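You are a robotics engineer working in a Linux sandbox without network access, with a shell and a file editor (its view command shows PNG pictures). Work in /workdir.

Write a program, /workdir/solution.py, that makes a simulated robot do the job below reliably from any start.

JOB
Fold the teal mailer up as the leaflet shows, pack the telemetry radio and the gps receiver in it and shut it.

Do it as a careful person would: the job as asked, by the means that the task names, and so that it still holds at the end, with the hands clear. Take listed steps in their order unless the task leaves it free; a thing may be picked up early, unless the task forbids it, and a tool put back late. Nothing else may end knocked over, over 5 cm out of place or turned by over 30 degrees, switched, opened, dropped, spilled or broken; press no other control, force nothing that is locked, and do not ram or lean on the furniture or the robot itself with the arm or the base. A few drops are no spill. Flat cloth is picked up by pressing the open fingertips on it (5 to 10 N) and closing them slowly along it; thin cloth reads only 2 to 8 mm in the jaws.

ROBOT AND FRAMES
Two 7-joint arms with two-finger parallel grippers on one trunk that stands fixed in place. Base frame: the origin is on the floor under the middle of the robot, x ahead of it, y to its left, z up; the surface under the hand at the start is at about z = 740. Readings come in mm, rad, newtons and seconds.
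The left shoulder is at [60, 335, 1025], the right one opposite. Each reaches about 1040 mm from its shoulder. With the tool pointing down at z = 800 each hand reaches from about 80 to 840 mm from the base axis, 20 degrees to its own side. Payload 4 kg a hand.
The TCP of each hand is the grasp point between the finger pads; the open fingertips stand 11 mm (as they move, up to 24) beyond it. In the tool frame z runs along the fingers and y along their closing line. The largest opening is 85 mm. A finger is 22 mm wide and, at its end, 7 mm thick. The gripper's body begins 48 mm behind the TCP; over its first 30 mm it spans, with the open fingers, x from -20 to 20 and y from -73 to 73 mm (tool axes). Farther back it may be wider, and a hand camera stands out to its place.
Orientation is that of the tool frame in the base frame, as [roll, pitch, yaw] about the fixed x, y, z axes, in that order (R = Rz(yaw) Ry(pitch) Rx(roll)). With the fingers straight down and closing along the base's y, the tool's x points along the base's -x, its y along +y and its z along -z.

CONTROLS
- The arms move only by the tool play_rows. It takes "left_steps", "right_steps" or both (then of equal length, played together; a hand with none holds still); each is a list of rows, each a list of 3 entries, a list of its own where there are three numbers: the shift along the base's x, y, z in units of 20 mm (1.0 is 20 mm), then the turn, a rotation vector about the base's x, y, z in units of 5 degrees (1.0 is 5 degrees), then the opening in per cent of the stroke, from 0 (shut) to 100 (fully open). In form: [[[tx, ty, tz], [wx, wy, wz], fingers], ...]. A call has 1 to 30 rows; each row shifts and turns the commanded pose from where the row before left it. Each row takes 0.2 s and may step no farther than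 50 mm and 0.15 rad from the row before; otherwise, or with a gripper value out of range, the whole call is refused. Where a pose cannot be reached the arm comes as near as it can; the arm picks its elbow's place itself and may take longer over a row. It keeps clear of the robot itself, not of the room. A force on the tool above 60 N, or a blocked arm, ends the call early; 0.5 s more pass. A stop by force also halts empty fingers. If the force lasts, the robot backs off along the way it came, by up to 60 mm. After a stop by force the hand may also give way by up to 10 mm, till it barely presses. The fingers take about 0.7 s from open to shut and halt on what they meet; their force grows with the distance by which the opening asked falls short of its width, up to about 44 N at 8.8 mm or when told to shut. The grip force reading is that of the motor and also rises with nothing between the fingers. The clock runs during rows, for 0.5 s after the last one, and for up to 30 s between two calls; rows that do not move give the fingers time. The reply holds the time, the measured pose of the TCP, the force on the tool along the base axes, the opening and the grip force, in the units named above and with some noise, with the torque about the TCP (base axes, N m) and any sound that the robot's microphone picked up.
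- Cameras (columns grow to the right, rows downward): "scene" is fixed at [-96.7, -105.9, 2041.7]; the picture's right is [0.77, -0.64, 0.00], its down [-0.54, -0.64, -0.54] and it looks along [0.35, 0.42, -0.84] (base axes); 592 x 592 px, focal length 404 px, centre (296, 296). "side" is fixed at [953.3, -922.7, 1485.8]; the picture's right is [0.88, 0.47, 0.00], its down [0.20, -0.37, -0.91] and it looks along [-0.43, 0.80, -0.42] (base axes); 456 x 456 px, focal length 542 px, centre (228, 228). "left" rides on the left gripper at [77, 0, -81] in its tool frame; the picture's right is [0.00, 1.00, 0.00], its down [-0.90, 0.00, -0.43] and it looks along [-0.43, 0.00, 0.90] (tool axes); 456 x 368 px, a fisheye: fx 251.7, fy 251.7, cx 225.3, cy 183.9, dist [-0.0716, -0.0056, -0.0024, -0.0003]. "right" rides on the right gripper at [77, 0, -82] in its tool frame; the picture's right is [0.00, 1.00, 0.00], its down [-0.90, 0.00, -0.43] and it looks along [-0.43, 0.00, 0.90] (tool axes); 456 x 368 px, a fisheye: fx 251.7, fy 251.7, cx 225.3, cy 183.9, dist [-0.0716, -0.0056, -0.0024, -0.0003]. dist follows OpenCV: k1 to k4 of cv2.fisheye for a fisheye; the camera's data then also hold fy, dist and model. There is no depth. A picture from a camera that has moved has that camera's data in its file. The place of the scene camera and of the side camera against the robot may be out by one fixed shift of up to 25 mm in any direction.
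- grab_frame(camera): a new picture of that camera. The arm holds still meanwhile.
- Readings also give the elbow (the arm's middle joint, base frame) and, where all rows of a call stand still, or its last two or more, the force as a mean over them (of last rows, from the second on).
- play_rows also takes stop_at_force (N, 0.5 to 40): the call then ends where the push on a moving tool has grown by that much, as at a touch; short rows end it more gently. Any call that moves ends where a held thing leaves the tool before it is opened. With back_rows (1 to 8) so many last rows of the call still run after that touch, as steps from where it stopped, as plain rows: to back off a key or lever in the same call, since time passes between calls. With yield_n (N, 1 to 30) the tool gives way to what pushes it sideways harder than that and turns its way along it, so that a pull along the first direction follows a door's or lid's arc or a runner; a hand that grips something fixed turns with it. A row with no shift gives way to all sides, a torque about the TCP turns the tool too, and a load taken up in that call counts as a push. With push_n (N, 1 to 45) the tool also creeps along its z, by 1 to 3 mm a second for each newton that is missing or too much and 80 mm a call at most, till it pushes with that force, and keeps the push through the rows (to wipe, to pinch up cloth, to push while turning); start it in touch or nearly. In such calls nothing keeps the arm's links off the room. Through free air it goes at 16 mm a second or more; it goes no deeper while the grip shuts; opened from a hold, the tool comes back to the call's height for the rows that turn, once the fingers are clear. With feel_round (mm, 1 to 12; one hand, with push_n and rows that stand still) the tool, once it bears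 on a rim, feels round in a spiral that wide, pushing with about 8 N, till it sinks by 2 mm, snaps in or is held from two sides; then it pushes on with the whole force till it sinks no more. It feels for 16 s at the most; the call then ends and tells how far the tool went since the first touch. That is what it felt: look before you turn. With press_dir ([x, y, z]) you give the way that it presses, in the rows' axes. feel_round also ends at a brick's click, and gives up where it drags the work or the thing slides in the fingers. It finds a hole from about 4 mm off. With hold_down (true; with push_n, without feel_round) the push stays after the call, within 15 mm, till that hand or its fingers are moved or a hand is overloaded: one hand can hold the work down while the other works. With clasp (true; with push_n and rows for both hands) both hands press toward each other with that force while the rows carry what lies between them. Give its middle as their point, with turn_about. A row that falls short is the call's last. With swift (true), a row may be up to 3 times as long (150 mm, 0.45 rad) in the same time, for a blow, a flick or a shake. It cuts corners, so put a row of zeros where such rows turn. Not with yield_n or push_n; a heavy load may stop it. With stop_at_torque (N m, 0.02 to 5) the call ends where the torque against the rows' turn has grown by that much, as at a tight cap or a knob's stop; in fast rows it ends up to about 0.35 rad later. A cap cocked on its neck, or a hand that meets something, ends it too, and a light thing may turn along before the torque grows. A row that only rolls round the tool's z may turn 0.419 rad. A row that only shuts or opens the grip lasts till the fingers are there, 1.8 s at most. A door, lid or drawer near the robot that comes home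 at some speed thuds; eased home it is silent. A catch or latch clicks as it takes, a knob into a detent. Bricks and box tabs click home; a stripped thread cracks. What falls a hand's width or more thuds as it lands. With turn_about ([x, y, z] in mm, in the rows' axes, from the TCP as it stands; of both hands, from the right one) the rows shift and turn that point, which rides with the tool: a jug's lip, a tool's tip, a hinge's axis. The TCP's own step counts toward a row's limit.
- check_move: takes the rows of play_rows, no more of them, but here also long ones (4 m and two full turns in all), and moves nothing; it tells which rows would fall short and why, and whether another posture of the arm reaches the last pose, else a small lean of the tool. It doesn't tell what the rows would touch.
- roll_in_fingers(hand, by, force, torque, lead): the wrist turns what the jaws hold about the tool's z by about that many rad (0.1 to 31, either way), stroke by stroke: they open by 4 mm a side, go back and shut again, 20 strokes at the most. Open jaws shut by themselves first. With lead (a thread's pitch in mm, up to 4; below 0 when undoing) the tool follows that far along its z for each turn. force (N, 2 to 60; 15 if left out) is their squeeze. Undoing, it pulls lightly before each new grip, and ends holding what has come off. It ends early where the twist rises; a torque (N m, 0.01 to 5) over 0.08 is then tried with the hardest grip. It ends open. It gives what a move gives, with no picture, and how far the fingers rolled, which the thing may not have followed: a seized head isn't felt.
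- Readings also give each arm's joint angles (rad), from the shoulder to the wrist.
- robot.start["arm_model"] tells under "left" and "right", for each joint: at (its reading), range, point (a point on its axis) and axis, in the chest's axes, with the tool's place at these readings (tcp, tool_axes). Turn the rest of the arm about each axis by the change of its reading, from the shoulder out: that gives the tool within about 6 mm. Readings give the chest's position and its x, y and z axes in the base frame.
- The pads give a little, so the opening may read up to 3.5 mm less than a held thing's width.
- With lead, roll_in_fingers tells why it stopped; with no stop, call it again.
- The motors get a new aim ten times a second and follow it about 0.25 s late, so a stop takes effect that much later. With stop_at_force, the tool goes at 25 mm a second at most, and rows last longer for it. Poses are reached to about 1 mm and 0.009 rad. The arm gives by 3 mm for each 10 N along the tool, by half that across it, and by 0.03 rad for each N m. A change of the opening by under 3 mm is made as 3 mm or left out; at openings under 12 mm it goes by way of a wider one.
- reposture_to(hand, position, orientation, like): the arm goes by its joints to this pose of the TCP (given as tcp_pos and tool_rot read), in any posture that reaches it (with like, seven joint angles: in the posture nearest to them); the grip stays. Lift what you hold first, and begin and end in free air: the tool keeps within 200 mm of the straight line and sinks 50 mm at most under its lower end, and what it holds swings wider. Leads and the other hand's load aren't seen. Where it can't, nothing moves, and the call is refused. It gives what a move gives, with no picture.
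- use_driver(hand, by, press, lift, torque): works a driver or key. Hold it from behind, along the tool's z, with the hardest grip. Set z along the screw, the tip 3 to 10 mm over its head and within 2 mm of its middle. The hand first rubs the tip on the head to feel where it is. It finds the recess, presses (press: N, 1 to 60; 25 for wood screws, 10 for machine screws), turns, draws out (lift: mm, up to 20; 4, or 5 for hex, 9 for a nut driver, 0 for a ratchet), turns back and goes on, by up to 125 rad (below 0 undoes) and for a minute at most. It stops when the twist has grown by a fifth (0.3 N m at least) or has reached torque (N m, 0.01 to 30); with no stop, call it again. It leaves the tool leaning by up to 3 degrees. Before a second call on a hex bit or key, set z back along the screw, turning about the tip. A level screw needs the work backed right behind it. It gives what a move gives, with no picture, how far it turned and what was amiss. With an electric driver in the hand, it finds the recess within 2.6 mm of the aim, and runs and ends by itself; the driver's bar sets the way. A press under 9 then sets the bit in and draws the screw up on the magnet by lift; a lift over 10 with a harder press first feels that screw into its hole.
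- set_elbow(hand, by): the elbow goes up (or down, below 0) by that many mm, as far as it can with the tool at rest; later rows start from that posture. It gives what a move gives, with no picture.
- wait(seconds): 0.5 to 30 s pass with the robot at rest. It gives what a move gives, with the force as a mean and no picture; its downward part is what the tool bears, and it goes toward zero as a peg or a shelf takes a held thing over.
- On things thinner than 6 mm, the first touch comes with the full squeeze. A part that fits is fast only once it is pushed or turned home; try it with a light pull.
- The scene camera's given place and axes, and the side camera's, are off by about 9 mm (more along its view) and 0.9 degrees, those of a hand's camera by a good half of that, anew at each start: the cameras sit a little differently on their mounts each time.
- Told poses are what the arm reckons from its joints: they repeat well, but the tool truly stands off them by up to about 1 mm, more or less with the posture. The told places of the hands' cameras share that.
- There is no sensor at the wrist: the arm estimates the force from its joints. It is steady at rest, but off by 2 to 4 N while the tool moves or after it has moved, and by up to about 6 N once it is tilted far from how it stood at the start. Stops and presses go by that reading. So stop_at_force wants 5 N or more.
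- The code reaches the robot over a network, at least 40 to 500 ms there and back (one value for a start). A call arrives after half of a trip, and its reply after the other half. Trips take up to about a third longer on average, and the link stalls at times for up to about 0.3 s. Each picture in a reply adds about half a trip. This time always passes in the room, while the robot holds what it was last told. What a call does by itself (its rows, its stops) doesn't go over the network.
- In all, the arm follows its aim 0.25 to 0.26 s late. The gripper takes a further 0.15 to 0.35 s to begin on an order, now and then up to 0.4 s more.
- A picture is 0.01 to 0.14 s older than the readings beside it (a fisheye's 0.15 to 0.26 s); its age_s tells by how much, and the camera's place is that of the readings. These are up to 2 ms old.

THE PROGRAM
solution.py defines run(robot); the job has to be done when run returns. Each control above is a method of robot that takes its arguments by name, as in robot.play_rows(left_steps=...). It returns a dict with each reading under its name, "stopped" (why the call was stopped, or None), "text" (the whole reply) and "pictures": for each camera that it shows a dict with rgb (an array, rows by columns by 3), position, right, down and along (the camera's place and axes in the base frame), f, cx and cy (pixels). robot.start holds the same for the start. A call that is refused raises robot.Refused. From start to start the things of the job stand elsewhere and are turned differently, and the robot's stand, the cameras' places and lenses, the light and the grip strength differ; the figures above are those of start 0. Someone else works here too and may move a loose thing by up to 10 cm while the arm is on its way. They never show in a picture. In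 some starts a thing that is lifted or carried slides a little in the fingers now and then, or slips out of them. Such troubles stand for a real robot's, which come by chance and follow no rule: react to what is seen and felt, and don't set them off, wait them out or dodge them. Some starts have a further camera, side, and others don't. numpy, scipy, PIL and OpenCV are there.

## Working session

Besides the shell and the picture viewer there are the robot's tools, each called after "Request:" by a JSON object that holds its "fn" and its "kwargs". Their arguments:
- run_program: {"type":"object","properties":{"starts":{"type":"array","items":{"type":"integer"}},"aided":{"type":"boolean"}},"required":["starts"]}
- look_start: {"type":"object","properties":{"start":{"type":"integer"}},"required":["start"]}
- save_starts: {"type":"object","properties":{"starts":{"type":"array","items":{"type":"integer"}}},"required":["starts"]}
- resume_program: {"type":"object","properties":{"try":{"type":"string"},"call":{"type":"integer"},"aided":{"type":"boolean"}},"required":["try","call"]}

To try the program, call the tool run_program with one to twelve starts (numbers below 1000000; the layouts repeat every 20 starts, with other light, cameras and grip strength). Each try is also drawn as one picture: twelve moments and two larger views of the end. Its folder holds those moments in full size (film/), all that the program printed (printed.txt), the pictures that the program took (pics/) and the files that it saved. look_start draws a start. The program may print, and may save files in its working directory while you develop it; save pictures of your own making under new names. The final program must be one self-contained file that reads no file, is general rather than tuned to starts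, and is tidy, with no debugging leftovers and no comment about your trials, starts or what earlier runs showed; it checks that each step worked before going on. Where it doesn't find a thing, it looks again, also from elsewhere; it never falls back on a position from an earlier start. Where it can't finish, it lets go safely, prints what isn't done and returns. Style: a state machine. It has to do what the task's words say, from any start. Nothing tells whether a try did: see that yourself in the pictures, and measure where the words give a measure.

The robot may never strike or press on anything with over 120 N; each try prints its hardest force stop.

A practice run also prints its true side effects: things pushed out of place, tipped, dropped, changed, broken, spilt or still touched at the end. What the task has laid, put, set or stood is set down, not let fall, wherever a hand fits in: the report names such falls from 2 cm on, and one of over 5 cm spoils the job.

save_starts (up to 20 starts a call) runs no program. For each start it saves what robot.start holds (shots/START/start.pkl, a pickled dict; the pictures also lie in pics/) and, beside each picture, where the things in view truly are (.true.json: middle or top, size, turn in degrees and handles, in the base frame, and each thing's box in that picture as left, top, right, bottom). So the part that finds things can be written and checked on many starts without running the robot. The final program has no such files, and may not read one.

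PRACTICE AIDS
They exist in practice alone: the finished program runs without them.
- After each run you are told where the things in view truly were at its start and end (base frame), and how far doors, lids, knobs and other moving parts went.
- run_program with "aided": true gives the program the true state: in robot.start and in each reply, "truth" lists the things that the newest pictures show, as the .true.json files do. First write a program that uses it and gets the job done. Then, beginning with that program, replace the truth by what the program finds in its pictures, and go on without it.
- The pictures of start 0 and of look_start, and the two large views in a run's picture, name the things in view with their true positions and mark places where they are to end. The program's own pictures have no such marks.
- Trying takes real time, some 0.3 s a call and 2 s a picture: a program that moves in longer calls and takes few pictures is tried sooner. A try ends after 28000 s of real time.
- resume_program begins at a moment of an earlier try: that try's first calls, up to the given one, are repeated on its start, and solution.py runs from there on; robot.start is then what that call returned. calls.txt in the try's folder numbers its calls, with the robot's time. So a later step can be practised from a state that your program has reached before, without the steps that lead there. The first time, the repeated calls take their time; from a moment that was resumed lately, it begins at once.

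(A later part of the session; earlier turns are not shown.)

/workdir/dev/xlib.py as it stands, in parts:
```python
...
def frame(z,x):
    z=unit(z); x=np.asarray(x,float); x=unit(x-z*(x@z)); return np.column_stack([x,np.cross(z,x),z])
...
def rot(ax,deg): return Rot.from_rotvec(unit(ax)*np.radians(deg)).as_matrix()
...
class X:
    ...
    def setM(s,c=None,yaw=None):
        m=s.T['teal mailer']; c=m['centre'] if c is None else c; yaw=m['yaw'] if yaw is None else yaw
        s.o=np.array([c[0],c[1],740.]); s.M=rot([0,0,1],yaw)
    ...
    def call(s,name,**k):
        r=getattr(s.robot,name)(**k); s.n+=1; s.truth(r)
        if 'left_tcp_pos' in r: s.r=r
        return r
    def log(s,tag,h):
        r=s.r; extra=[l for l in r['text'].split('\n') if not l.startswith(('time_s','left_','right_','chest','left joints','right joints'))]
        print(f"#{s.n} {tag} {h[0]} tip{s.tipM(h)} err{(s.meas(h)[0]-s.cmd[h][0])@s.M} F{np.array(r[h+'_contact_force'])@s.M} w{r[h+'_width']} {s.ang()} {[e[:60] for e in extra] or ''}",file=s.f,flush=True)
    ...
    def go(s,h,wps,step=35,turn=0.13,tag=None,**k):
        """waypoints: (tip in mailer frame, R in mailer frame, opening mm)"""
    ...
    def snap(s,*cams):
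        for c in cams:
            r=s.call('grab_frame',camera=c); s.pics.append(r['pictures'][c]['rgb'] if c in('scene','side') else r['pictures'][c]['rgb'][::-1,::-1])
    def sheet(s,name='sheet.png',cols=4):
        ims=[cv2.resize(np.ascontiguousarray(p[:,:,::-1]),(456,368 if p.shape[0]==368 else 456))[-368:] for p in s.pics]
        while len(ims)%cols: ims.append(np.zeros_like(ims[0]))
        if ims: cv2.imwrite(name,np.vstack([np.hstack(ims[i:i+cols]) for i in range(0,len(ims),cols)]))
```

```bash
cd /workdir; ./ll
```

```text
#2 hold r tip[ 20.  -39.3   2.6] err[0. 0. 0.] F[ 8.2 -6.2 33.6] w0.0  | [502.0, 51.0, 741.0] -88.0 t0 
#6 edge l tip[-139.2  -78.7   -0. ] err[-5.8 -0.6  0.3] F[-11.1   2.7   1.9] w0.0  | [502.0, 51.0, 741.0] -88.0 t0 
#7 arc(5, 10) l tip[-138.3  -78.7    7.8] err[-5.4 -0.6  0.4] F[-9.5 -0.2  1.2] w0.0 LFE=8.9 | [502.0, 51.0, 741.0] -88.0 t0 
#8 arc(15, 20) l tip[-136.5  -78.9   14.9] err[-5.6 -0.8  0. ] F[-8.3 -0.3  0.4] w0.0 LFE=17.6 | [502.0, 51.0, 741.0] -88.0 t0 
#9 arc(25, 30) l tip[-133.2  -78.8   23.4] err[-5.3 -0.7  1.4] F[-7.4 -0.6  2.1] w0.0 LFE=28.2 | [502.0, 51.0, 741.0] -88.0 t0 
#10 arc(35, 40) l tip[-128.3  -78.8   30.3] err[-4.5 -0.6  2. ] F[-8.2 -0.3  4.1] w0.0 LFE=38.0 | [502.0, 51.0, 741.0] -88.0 t0 
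#11 arc(45, 50) l tip[-122.7  -78.8   36.5] err[-4.  -0.7  2.7] F[-7.8 -1.9  7.1] w0.0 LFE=47.4 | [502.0, 51.0, 741.0] -88.0 t0 
#12 release l tip[-149.9  -77.7   30.3] err[0.2 0.4 0.3] F[-1.   0.1 -0.4] w0.0 LFE=19.3 | [502.0, 51.0, 741.0] -88.0 t0 
#13 again l tip[-118.   -77.5   21.6] err[ 0.1  0.6 -0.4] F[-1.6  0.2 -0.9] w0.0 LFE=62.5 | [504.0, 49.0, 741.0] -87.0 t0 
#14 push l tip[-104.5  -77.5   22.2] err[0.5 0.6 0.2] F[-0.4  0.2 -0.2] w0.0 LFE=79.0 | [504.0, 49.0, 741.0] -87.0 t0 
#15 release l tip[-134.4  -77.3   22.3] err[0.6 0.8 0.3] F[ 1.3 -0.7 -0.6] w0.0 LFE=38.6 | [504.0, 49.0, 741.0] -87.0 t0 
#16 push l tip[-91.7 -77.4  22.2] err[0.3 0.6 0.2] F[-0.7  0.5  0. ] w0.0 LFE=96.6 | [504.0, 49.0, 741.0] -87.0 t0 
#17 release l tip[-134.5  -77.9   22.7] err[0.5 0.2 0.7] F[ 1.1 -1.5  0.2] w0.0 LFE=47.6 | [504.0, 49.0, 741.0] -87.0 t0 
#18 push l tip[-80.2 -77.7  22.5] err[-0.2  0.2  0.5] F[-1.3 -0.8  1. ] w0.0 LFE=116.2 | [504.0, 49.0, 741.0] -87.0 t0 
#19 release l tip[-134.6  -77.7   21.8] err[ 0.3  0.3 -0.2] F[ 0.2 -0.3  0.4] w0.0 LFE=59.2 | [504.0, 49.0, 741.0] -87.0 t0 
#20 push l tip[-69.2 -77.5  22.1] err[0.7 0.5 0.1] F[-0.8  0.1  0.9] w0.0 LFE=132.7 | [504.0, 49.0, 741.0] -87.0 t0 
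#21 release l tip[-135.   -77.8   22. ] err[-0.1  0.2 -0. ] F[ 0.7 -0.5 -0.2] w0.0 LFE=68.1 | [504.0, 49.0, 741.0] -87.0 t0 
#25 edge l tip[-214.9    0.7    0.3] err[-1.3  0.7  0.6] F[-3.4 -1.2  1. ] w0.0 LFE=68.1 | [504.0, 49.0, 741.0] -87.0 t0 
#26 arc(3, 6) l tip[-213.8    0.4   12. ] err[-1.4  0.3 -0.3] F[-3.9  0.8 -0.4] w0.0 LFE=68.1 LI=2.6 LO=2.9 LT=2.8 | [504.0, 49.0, 741.0] -87.0 t0 
#27 arc(9, 12) l tip[-211.5    0.7   24.7] err[-1.6  0.7 -0. ] F[-3.4  2.1 -0.7] w0.0 LFE=68.1 LI=5.7 LO=5.8 LT=6.1 | [504.0, 49.0, 741.0] -87.0 t0 
#28 arc(16, 20) l tip[-205.7    0.6   40.1] err[-1.1  0.6 -0.5] F[-4.2 -1.1 -0.5] w0.0 LFE=68.1 LI=10.2 LO=9.1 LT=10.8 | [504.0, 49.0, 741.0] -87.0 t0 
#29 arc(25, 30) l tip[-194.4    0.1   59.1] err[0.7 0.1 0.1] F[-0.1  1.6  1.4] w0.0 LFE=68.0 LO=0.8 | [504.0, 49.0, 741.0] -87.0 t0 
#30 arc(35, 40) l tip[-182.2    0.4   75.6] err[0.5 0.4 0.4] F[ 1.5  0.1 -0.9] w0.0 LFE=68.0 LO=0.8 | [504.0, 49.0, 741.0] -87.0 t0 
#31 arc(45, 50) l tip[-167.1   -0.2   89.7] err[ 0.9 -0.1  0.7] F[ 0.1 -0.7 -0.3] w0.0 LFE=68.0 LO=0.8 | [504.0, 49.0, 741.0] -87.0 t0 
#32 release l tip[-235.6    0.1   90.2] err[-0.5  0.1  0.2] F[ 2.1 -0.1 -0.6] w0.0 LFE=68.0 LO=0.8 | [504.0, 49.0, 741.0] -87.0 t0 
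#33 wait l tip[-235.1    0.2   90.2] err[0.  0.2 0.2] F[ 2.2 -0.2 -0.7] w0.0 LFE=68.0 LO=0.8 | [504.0, 50.0, 741.0] -87.0 t0 
```

```bash
cd /workdir; cat > solution.py <<'E'
import sys; sys.path.insert(0,'/workdir/dev')
from xlib import *
def run(robot):
    x=X(robot); x.setM([504,49.5],-87); x.g={'left':0,'right':0}
    RL=frame([0,0,-1],[0,-1,0])
    x.snap('left')
    def fold(z,wait=0):
        x.go('left',[([-100,-78,22],RL,0),([-62,-78,22],RL,0),([-55,-78,z],RL,0),([-55,-78,z],RL,0),([-55,-78,z],RL,0)],step=15,tag=f'flat{z}')
        if wait: x.call('wait',seconds=wait); x.log('wait','left')
        x.go('left',[([-62,-78,22],RL,0),([-125,-78,25],RL,0)],step=25,tag='release')
    fold(10); fold(5); fold(5); fold(0,5)
    x.snap('left')
    # unfold
    x.go('left',[([-125,-78,70],RL,0),([-60,-78,70],RL,0),([-60,-78,25],RL,0),([-100,-78,25],RL,0)],step=25,tag='back1')
    x.go('left',[([-60,-78,25],RL,0)],step=25,tag='release')
    x.go('left',[([-100,-78,25],RL,0),([-115,-78,12],RL,0),([-118,-78,3],RL,0),([-118,-78,3],RL,0)],step=25,tag='back2')
    x.go('left',[([-100,-78,25],RL,0),([-60,-78,25],RL,0)],step=25,tag='release')
    x.go('left',[([-60,-78,90],RL,0),([0,-150,90],RL,0)],step=35,tag='away')
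    # front wall, in line
    RR=frame([-0.2,-0.3,-1],[0,1,0]); RR=frame([-0.2,-0.3,-1],[1,0,0])
    x.go('right',[([20,-40,30],frame([-0.3,0,-1],[0,-1,0]),0),([25,25,30],RR,0),([25,25,6],RR,0)])
    x.go('right',[([25,25,5],RR,0)]*4,push_n=42,press_dir=[0,0,-1],hold_down=True,tag='hold')
    x.setM()
    def arc(a,i=14): A=np.radians(a); return ([25,-54-11-(58.5-i)*np.cos(A),-0.3+(58.5-i*0.4)*np.sin(A)],RL,0)
    x.go('left',[([25,-130,20],RL,0),([25,-130,-0.3],RL,0)])
    x.go('left',[arc(0),arc(0)],step=6,tag='edge')
    for l in ((5,10),(15,20),(25,30),(35,40),(45,50)):
        x.go('left',[arc(a) for a in l],step=10,tag=f'arc{l}')
    x.go('left',[([25,-135,40],RL,0)],tag='release')
    x.snap('left','side')
    x.sheet()
E
```

```text
(no output)
```

Request:
{"fn": "resume_program", "kwargs": {"try": "runs/009_start5", "call": 21, "aided": true}}

```text
start 5: the program ran to its end; ended at 73 s after 28 calls; force stops 0; side effects: spares mailer is still touched; picture: runs/010_start5/film.png
truly, at the start (base frame, mm): teal mailer middle [502.0, 51.0, 741.0], turned -88.0 degrees; telemetry radio middle [673.0, 293.0, 748.0], turned 66.0 degrees; teal mailer inside top [506.0, 51.0, 743.0], turned -88.0 degrees; gps receiver middle [495.0, -283.0, 748.0], turned -111.0 degrees; teal mailer left inner wall middle [495.0, 234.0, 741.0], turned to 0.0 degrees (shut 90.0, open 0.0); teal mailer left wall top middle [496.0, 202.0, 741.0], turned to 0.0 degrees (shut 90.0, open 0.0); teal mailer left outer wall middle [498.0, 169.0, 741.0], turned to -0.0 degrees (shut 90.0, open 0.0); teal mailer left back ear middle [580.0, 163.0, 741.0], turned to 0.0 degrees (shut 90.0, open 0.0); teal mailer left front ear middle [416.0, 156.0, 741.0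], turned to -0.0 degrees (shut 90.0, open 0.0); teal mailer left lid wing middle [664.0, 156.0, 741.0], turned to 0.0 degrees (shut 90.0, open 0.0); teal mailer right inner wall middle [509.0, -132.0, 741.0], turned to 0.0 degrees (shut 90.0, open 0.0); teal mailer back wall middle [586.0, 54.0, 741.0], turned to -0.0 degrees (shut 90.0, open 0.0); teal mailer front wall middle [419.0, 48.0, 741.0], turned to 0.0 degrees (shut 90.0, open 0.0); teal mailer right wall top middle [508.0, -100.0, 741.0], turned to 0.0 degrees (shut 90.0, open 0.0); teal mailer right outer wall middle [507.0, -67.0, 741.0], turned to -0.0 degrees (shut 90.0, open 0.0); teal mailer lid middle [668.0, 57.0, 741.0], turned to -0.0 degrees (shut 90.0, open 0.0)
truly, at the end (base frame, mm): teal mailer middle [517.0, 49.0, 741.0], turned -87.0 degrees; telemetry radio middle [673.0, 293.0, 748.0], turned 66.0 degrees; teal mailer inside top [521.0, 49.0, 743.0], turned -87.0 degrees; gps receiver middle [495.0, -283.0, 748.0], turned -111.0 degrees; teal mailer front wall middle [434.0, 45.0, 742.0], turned to 0.7 degrees (shut 90.0, open 0.0); teal mailer right outer wall middle [522.0, -69.0, 742.0], turned to 0.0 degrees (shut 90.0, open 0.0); teal mailer back wall middle [601.0, 53.0, 741.0], turned to -0.0 degrees (shut 90.0, open 0.0); teal mailer right front ear middle [440.0, -63.0, 742.0], turned to 0.0 degrees (shut 90.0, open 0.0); teal mailer right back ear middle [604.0, -56.0, 742.0], turned to 0.0 degrees (shut 90.0, open 0.0); teal mailer right wall top middle [524.0, -102.0, 742.0], turned to -0.0 degrees (shut 90.0, open 0.0); teal mailer left outer wall middle [512.0, 167.0, 742.0], turned to 0.0 degrees (shut 90.0, open 0.0); teal mailer left front ear middle [431.0, 150.0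, 754.0], turned to 31.8 degrees (shut 90.0, open 0.0); teal mailer right inner wall middle [525.0, -134.0, 742.0], turned to -0.0 degrees (shut 90.0, open 0.0); teal mailer left back ear middle [594.0, 161.0, 742.0], turned to 0.0 degrees (shut 90.0, open 0.0); teal mailer lid middle [682.0, 56.0, 742.0], turned to 0.0 degrees (shut 90.0, open 0.0); teal mailer left wall top middle [510.0, 200.0, 742.0], turned to 0.0 degrees (shut 90.0, open 0.0)
truly, parts that move: teal mailer left inner wall turns from 90 (shut) to 0 (open) degrees: 0 at the start, 0 to 0 on the way, -0 at the end; teal mailer left wall top turns from 90 (shut) to 0 (open) degrees: 0 at the start, 0 to 0 on the way, 0 at the end; teal mailer left outer wall turns from 90 (shut) to 0 (open) degrees: -0 at the start, -0 to 0.1 on the way, 0 at the end; teal mailer left back ear turns from 90 (shut) to 0 (open) degrees: 0 at the start, 0 to 0 on the way, 0 at the end; teal mailer left front ear turns from 90 (shut) to 0 (open) degrees: -0 at the start, -0 to 172 on the way, 31.8 at the end; teal mailer left lid wing turns from 90 (shut) to 0 (open) degrees: 0 at the start, 0 to 0 on the way, 0 at the end; teal mailer right inner wall turns from 90 (shut) to 0 (open) degrees: 0 at the start, 0 to 0 on the way, -0 at the end; teal mailer back wall turns from 90 (shut) to 0 (open) degrees: -0 at the start, -0 to -0 on the way, -0 at the end
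```

```bash
cd /workdir; ./ll
```

```text
#2 flat10 l tip[-54.4 -77.6  10.5] err[0.6 0.4 0.5] F[0.5 0.3 0.4] w0.0 LFE=167.7 | [504.0, 49.0, 741.0] -87.0 t0 
#3 release l tip[-124.7  -77.8   25.5] err[0.3 0.1 0.5] F[ 1.  -1.2  0.7] w0.0 LFE=87.6 | [504.0, 49.0, 741.0] -87.0 t0 
#4 flat5 l tip[-55.8 -77.3   7.1] err[-0.7  0.6  2.1] F[-2.4 -0.2  4.7] w0.0 LFE=172.0 | [504.0, 49.0, 741.0] -87.0 t0 
#5 release l tip[-124.2  -77.8   25.8] err[0.7 0.2 0.8] F[0.  0.5 1.2] w0.0 LFE=93.2 | [504.0, 49.0, 741.0] -87.0 t0 
#6 flat5 l tip[-55.6 -77.4   7.2] err[-0.6  0.5  2.2] F[-4.2  0.6  6.2] w0.0 LFE=172.0 | [504.0, 49.0, 741.0] -87.0 t0 
#7 release l tip[-124.6  -77.4   26.1] err[0.3 0.5 1.1] F[ 0.4 -1.4 -1.2] w0.0 LFE=96.6 | [504.0, 49.0, 741.0] -87.0 t0 
#8 flat0 l tip[-56.4 -77.3   6.8] err[-1.3  0.7  6.8] F[-6.9 -1.7 16.3] w0.0 LFE=172.0 | [504.0, 49.0, 741.0] -87.0 t0 
#9 wait l tip[-56.4 -77.3   6.8] err[-1.3  0.7  6.8] F[-6.9 -1.7 16.1] w0.0 LFE=172.0 | [504.0, 49.0, 741.0] -87.0 t0 
#10 release l tip[-124.6  -77.8   26. ] err[0.4 0.1 1. ] F[ 1.3  0.4 -1.6] w0.0 LFE=103.1 | [504.0, 49.0, 741.0] -87.0 t0 
#12 back1 l tip[-100.1  -78.1   25.4] err[-0.1 -0.2  0.4] F[ 0.6 -0.6 -0.5] w0.0 LFE=46.6 | [504.0, 50.0, 741.0] -87.0 t0 
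#13 release l tip[-58.9 -78.2  25.3] err[ 1.1 -0.3  0.3] F[-0.6 -1.6 -0.8] w0.0 LFE=79.3 | [504.0, 50.0, 741.0] -87.0 t0 
#14 back2 l tip[-118.2  -78.6    3.2] err[-0.1 -0.6  0.2] F[ 0.6  0.4 -0.1] w0.0  | [504.0, 50.0, 741.0] -87.0 t0 
#15 release l tip[-59.  -77.7  25.5] err[1.  0.2 0.5] F[-0.8  0.8  0.1] w0.0 LFE=31.6 | [504.0, 50.0, 741.0] -87.0 t0 
#16 away l tip[   0.5 -150.3   90.5] err[ 0.5 -0.3  0.5] F[0.4 1.1 0.3] w0.0 LFE=31.6 | [504.0, 50.0, 741.0] -87.0 t0 
#18 hold r tip[22.2  4.3  4.3] err[0. 0. 0.] F[-1.4 -0.   6.9] w0.0 LFE=31.6 | [505.0, 49.0, 741.0] -87.0 t0 ['right hand out of reach, approached as far as the arm can: r']
#20 edge l tip[  25.8 -112.6   -0.1] err[ 0.8 -2.9  0.2] F[-1.3 -5.6  3.8] w0.0 LFE=31.8 | [516.0, 49.0, 741.0] -87.0 t0 
#21 arc(5, 10) l tip[  25.1 -109.4    9. ] err[ 0.1 -0.6  0.1] F[ 0.2 -1.8 -0.9] w0.0 F=0.7 LFE=31.8 | [517.0, 49.0, 741.0] -87.0 t0 
#22 arc(15, 20) l tip[  25.2 -106.9   18.3] err[ 0.2 -0.1  0.5] F[-0.1  0.  -1.6] w0.0 F=0.7 LFE=31.8 | [517.0, 49.0, 741.0] -87.0 t0 
#23 arc(25, 30) l tip[  24.9 -104.2   27.2] err[-0.1 -0.7  1. ] F[-0.4 -1.3 -1.8] w0.0 F=0.7 LFE=31.8 | [517.0, 49.0, 741.0] -87.0 t0 
#24 arc(35, 40) l tip[ 25.7 -99.1  34.4] err[ 0.6 -0.   0.7] F[ 0.3 -0.5 -0.2] w0.0 F=0.7 LFE=31.8 | [517.0, 49.0, 741.0] -87.0 t0 
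#25 arc(45, 50) l tip[ 25.6 -93.8  40.7] err[ 0.6 -0.2  0.5] F[-1.   0.4 -2. ] w0.0 F=0.7 LFE=31.8 | [517.0, 49.0, 741.0] -87.0 t0 
#26 release l tip[  25.2 -135.5   40.5] err[ 0.3 -0.6  0.5] F[-1.2 -0.3 -1.3] w0.0 F=0.7 LFE=31.8 | [517.0, 49.0, 741.0] -87.0 t0 
```

```bash
cd /workdir; cat > solution.py <<'E'
import sys; sys.path.insert(0,'/workdir/dev')
from xlib import *
def run(robot):
    x=X(robot); x.setM()
    D=frame([0,0,-1],[0,-1,0])
    # pictures of the right hand with the left camera
    x.go('right',[([110,-40,230],D,0)])
    x.go('left',[([-120,-40,250],rot([0,1,0],-55)@frame([0,0,-1],[-0.01,-1,0])@rot([0,0,1],0),85)])
    x.snap('left'); pk=[(x.r,x.robot.grab_frame(camera='left')['pictures']['left'])]
    x.go('right',[([110,-40,230],rot([0,0,1],-90)@D,0)]); x.snap('left'); pk.append((x.r,x.robot.grab_frame(camera='left')['pictures']['left']))
    pickle.dump(pk,open('hand.pkl','wb'))
    x.go('left',[([-200,-80,200],D,0)])
    x.go('right',[([60,-20,150],D,85),([0,0,6],D,85)])
    x.go('right',[([0,0,5],D,85)]*3,push_n=8,press_dir=[0,0,-1],tag='press')
    x.go('right',[([0,-20,2.5],D,85)],step=8,push_n=8,press_dir=[0,0,-1],tag='drag')
    x.go('right',[([0,-20,2.5],rot([0,0,1],-20)@D,85)],push_n=8,press_dir=[0,0,-1],turn=0.06,tag='turn')
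    x.go('right',[([0,-20,2.5],D,85)],push_n=8,press_dir=[0,0,-1],turn=0.06,tag='turn')
    x.go('right',[([0,-20,15],D,85)]); x.setM()
    x.go('right',[([0,0,15],D,85),([0,0,5],D,85)])
    x.go('right',[([0,0,4],D,85)]*4,push_n=42,press_dir=[0,0,-1],hold_down=True,tag='hold')
    x.setM()
    def arc(a,i=9,r=88): A=np.radians(a); return ([-88-r*np.cos(A),-49.5-11+i,-0.3+r*np.sin(A)],D,0)
    x.go('left',[([-176,-68,30],D,0),([-176,-68,-0.3],D,0)]); x.snap('left')
    x.go('left',[arc(0),arc(0)],step=6,tag='edge')
    for l in ((3,6),(10,15),(22,30),(38,45),(52,60)):
        x.go('left',[arc(a) for a in l],step=15,tag=f'arc{l}')
    x.go('left',[([-150,-90,80],D,0)],tag='release'); x.log('hold','right')
    x.snap('left','side')
    x.go('left',[([-170,-60,140],D,0),([-170,200,140],D,0),([-100,237,30],D,0)]); x.snap('left'); x.setM()
    def arc(a,i=8,r=183): A=np.radians(a); return ([-72-7+i,54+r*np.cos(A),-0.3+r*np.sin(A)],D,0)
    x.go('left',[([-88,237,-0.3],D,0),arc(0),arc(0)],step=6,tag='edge')
    for l in ((2,4),(7,10),(14,18),(24,30),(35,40)):
        x.go('left',[arc(a) for a in l],step=20,tag=f'arc{l}')
    x.go('left',[([-110,200,120],D,0)],tag='release'); x.log('hold','right')
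    x.snap('left','side')
    x.sheet()
E
```

```text
(no output)
```

Request:
{"fn": "run_program", "kwargs": {"starts": [5], "aided": true}}

```text
start 5: the program ran to its end; ended at 46 s after 38 calls; force stops 0; side effects: spares mailer is still touched; picture: runs/011_start5/film.png
truly, at the start (base frame, mm): teal mailer middle [502.0, 51.0, 741.0], turned -88.0 degrees; telemetry radio middle [673.0, 293.0, 748.0], turned 66.0 degrees; teal mailer inside top [506.0, 51.0, 743.0], turned -88.0 degrees; gps receiver middle [495.0, -283.0, 748.0], turned -111.0 degrees; teal mailer left inner wall middle [495.0, 234.0, 741.0], turned to 0.0 degrees (shut 90.0, open 0.0); teal mailer left wall top middle [496.0, 202.0, 741.0], turned to 0.0 degrees (shut 90.0, open 0.0); teal mailer left outer wall middle [498.0, 169.0, 741.0], turned to -0.0 degrees (shut 90.0, open 0.0); teal mailer left back ear middle [580.0, 163.0, 741.0], turned to 0.0 degrees (shut 90.0, open 0.0); teal mailer left front ear middle [416.0, 156.0, 741.0], turned to -0.0 degrees (shut 90.0, open 0.0); teal mailer left lid wing middle [664.0, 156.0, 741.0], turned to 0.0 degrees (shut 90.0, open 0.0); teal mailer right inner wall middle [509.0, -132.0, 741.0], turned to 0.0 degrees (shut 90.0, open 0.0); teal mailer back wall middle [586.0, 54.0, 741.0], turned to -0.0 degrees (shut 90.0, open 0.0); teal mailer front wall middle [419.0, 48.0, 741.0], turned to 0.0 degrees (shut 90.0, open 0.0); teal mailer right wall top middle [508.0, -100.0, 741.0], turned to 0.0 degrees (shut 90.0, open 0.0); teal mailer right outer wall middle [507.0, -67.0, 741.0], turned to -0.0 degrees (shut 90.0, open 0.0); teal mailer lid middle [668.0, 57.0, 741.0], turned to -0.0 degrees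 (shut 90.0, open 0.0)
truly, at the end (base frame, mm): teal mailer middle [487.0, 53.0, 741.0], turned -90.0 degrees; telemetry radio middle [673.0, 293.0, 748.0], turned 66.0 degrees; teal mailer inside top [491.0, 53.0, 743.0], turned -90.0 degrees; gps receiver middle [495.0, -283.0, 748.0], turned -111.0 degrees; teal mailer front wall middle [404.0, 52.0, 742.0], turned to 0.4 degrees (shut 90.0, open 0.0); teal mailer back wall middle [571.0, 53.0, 742.0], turned to 0.9 degrees (shut 90.0, open 0.0); teal mailer right outer wall middle [488.0, -65.0, 742.0], turned to 0.6 degrees (shut 90.0, open 0.0); teal mailer left outer wall middle [486.0, 171.0, 742.0], turned to 0.4 degrees (shut 90.0, open 0.0); teal mailer right front ear middle [406.0, -57.0, 742.0], turned to 0.1 degrees (shut 90.0, open 0.0); teal mailer left front ear middle [404.0, 161.0, 742.0], turned to 0.0 degrees (shut 90.0, open 0.0); teal mailer right back ear middle [570.0, -55.0, 742.0], turned to 0.1 degrees (shut 90.0, open 0.0); teal mailer left back ear middle [568.0, 162.0, 742.0], turned to 0.0 degrees (shut 90.0, open 0.0); teal mailer left lid wing middle [652.0, 152.0, 743.0], turned to 1.3 degrees (shut 90.0, open 0.0); teal mailer right wall top middle [488.0, -98.0, 742.0], turned to -0.0 degrees (shut 90.0, open 0.0); teal mailer left wall top middle [486.0, 203.0, 742.0], turned to 0.1 degrees (shut 90.0, open 0.0); teal mailer lid middle [652.0, 54.0, 742.0], turned to -1.2 degrees (shut 90.0, open 0.0)
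truly, parts that move: teal mailer left inner wall turns from 90 (shut) to 0 (open) degrees: 0 at the start, 0 to 0.1 on the way, 0.1 at the end; teal mailer left wall top turns from 90 (shut) to 0 (open) degrees: 0 at the start, -0.1 to 0.1 on the way, 0.1 at the end; teal mailer left outer wall turns from 90 (shut) to 0 (open) degrees: -0 at the start, -0 to 5.7 on the way, 0.4 at the end; teal mailer left back ear turns from 90 (shut) to 0 (open) degrees: 0 at the start, 0 to 0 on the way, 0 at the end; teal mailer left front ear turns from 90 (shut) to 0 (open) degrees: -0 at the start, -0 to -0 on the way, 0 at the end; teal mailer left lid wing turns from 90 (shut) to 0 (open) degrees: 0 at the start, 0 to 1.3 on the way, 1.3 at the end; teal mailer right inner wall turns from 90 (shut) to 0 (open) degrees: 0 at the start, 0 to 0 on the way, -0 at the end; teal mailer back wall turns from 90 (shut) to 0 (open) degrees: -0 at the start, -0 to 10.8 on the way, 0.9 at the end
```

```bash
cd /workdir; ./ll; cp $(ls -d runs/* | tail -1)/sheet.png v/a.png
```

```text
#8 press r tip[0.2 0.4 2.6] err[0. 0. 0.] F[ 3.8 -1.6  9.1] w85.5  | [502.0, 51.0, 741.0] -88.0 t0 
#9 drag r tip[ -0.1 -17.3   2.6] err[0. 0. 0.] F[0.8 3.5 6.4] w85.5  | [486.0, 51.0, 741.0] -88.0 t0 
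#10 turn r tip[ -0.5 -21.5   2.6] err[0. 0. 0.] F[1.2 2.1 7.6] w85.5  | [485.0, 51.0, 741.0] -89.0 t0 
#11 turn r tip[ -1.3 -20.2   2.2] err[0. 0. 0.] F[0.3 1.6 7.8] w85.5  | [484.0, 51.0, 741.0] -88.0 t0 
#14 hold r tip[ 0.7 -0.8  2.1] err[0. 0. 0.] F[ 8.2 -8.7 38.6] w86.0  | [484.0, 51.0, 741.0] -88.0 t0 
#17 edge l tip[-177.5  -54.1    0.1] err[-1.5 -2.4  0.4] F[-0.4 -5.4  2.8] w0.0  | [487.0, 52.0, 741.0] -89.0 t0 
#18 arc(3, 6) l tip[-176.5  -53.9    8.3] err[-1.  -2.4 -0.6] F[-0.5 -2.8 -1.7] w0.0 LO=5.7 | [487.0, 53.0, 741.0] -89.0 t0 
#19 arc(10, 15) l tip[-173.4  -51.6   22.9] err[-0.4 -0.2  0.4] F[-0.7 -1.8  0.2] w0.0 RO=0.7 | [487.0, 53.0, 741.0] -89.0 t0 
#20 arc(22, 30) l tip[-164.5  -51.7   44.1] err[-0.3 -0.3  0.4] F[ 0.3 -1.1 -2.1] w0.0 RO=0.7 | [487.0, 53.0, 741.0] -89.0 t0 
#21 arc(38, 45) l tip[-150.2  -51.1   62.7] err[0.  0.3 0.8] F[ 0.8  0.8 -0.7] w0.0 RO=0.7 | [487.0, 53.0, 741.0] -89.0 t0 
#22 arc(52, 60) l tip[-132.   -51.8   76.4] err[-0.  -0.4  0.5] F[-0.7  0.1 -1.5] w0.0 RO=0.7 | [487.0, 53.0, 741.0] -89.0 t0 
#23 release l tip[-150.2  -89.4   80. ] err[-0.2  0.5 -0. ] F[ 0.9  0.9 -0.6] w0.0 RO=0.7 | [487.0, 53.0, 741.0] -89.0 t0 
#23 hold r tip[-1.3  1.3  1.9] err[-2.1  2.1 -0.5] F[ 5.8 -5.2 40.4] w86.8 RO=0.7 | [487.0, 53.0, 741.0] -89.0 t0 
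#28 edge l tip[-75.7 237.8   0.8] err[-4.6  0.8  1.1] F[-6.8 -0.5  1.2] w0.0 RO=0.7 | [487.0, 53.0, 741.0] -89.0 t0 
#29 arc(2, 4) l tip[-75.3 237.3  11.7] err[-4.1  0.7 -0.8] F[-4.9  0.3 -2.5] w0.0 B=2.8 LID=1.1 RO=0.7 T=-1.3 | [487.0, 53.0, 741.0] -89.0 t0 
#30 arc(7, 10) l tip[-75.1 235.2  30.5] err[-3.9  1.  -1. ] F[-4.8 -0.6 -1.5] w0.0 B=6.3 LID=4.1 RO=0.7 T=-1.3 | [487.0, 53.0, 741.0] -90.0 t0 
#31 arc(14, 18) l tip[-75.2 229.2  55. ] err[-4.   1.1 -1.3] F[-2.8  0.4 -2.3] w0.0 B=10.8 LID=8.1 RO=0.7 | [487.0, 53.0, 741.0] -90.0 t0 
#32 arc(24, 30) l tip[-70.9 212.9  91.7] err[0.1 0.3 0.5] F[ 0.6 -0.6 -0.1] w0.0 B=0.9 LW=1.3 LID=-1.2 | [487.0, 53.0, 741.0] -90.0 t0 
#33 arc(35, 40) l tip[-71.  194.3 117.6] err[0.  0.1 0.3] F[0.9 1.2 0.1] w0.0 B=0.9 LW=1.3 LID=-1.2 | [487.0, 53.0, 741.0] -90.0 t0 
#34 release l tip[-109.3  199.6  120.7] err[ 0.6 -0.4  0.7] F[-0.1  0.  -0.3] w0.0 B=0.9 LW=1.3 LID=-1.2 | [487.0, 53.0, 741.0] -90.0 t0 
#34 hold r tip[ 0.7 -1.4  1.8] err[-2.1  2.4 -0.6] F[ 6.  -4.7 40.2] w86.8 B=0.9 LW=1.3 LID=-1.2 | [487.0, 53.0, 741.0] -90.0 t0 
```

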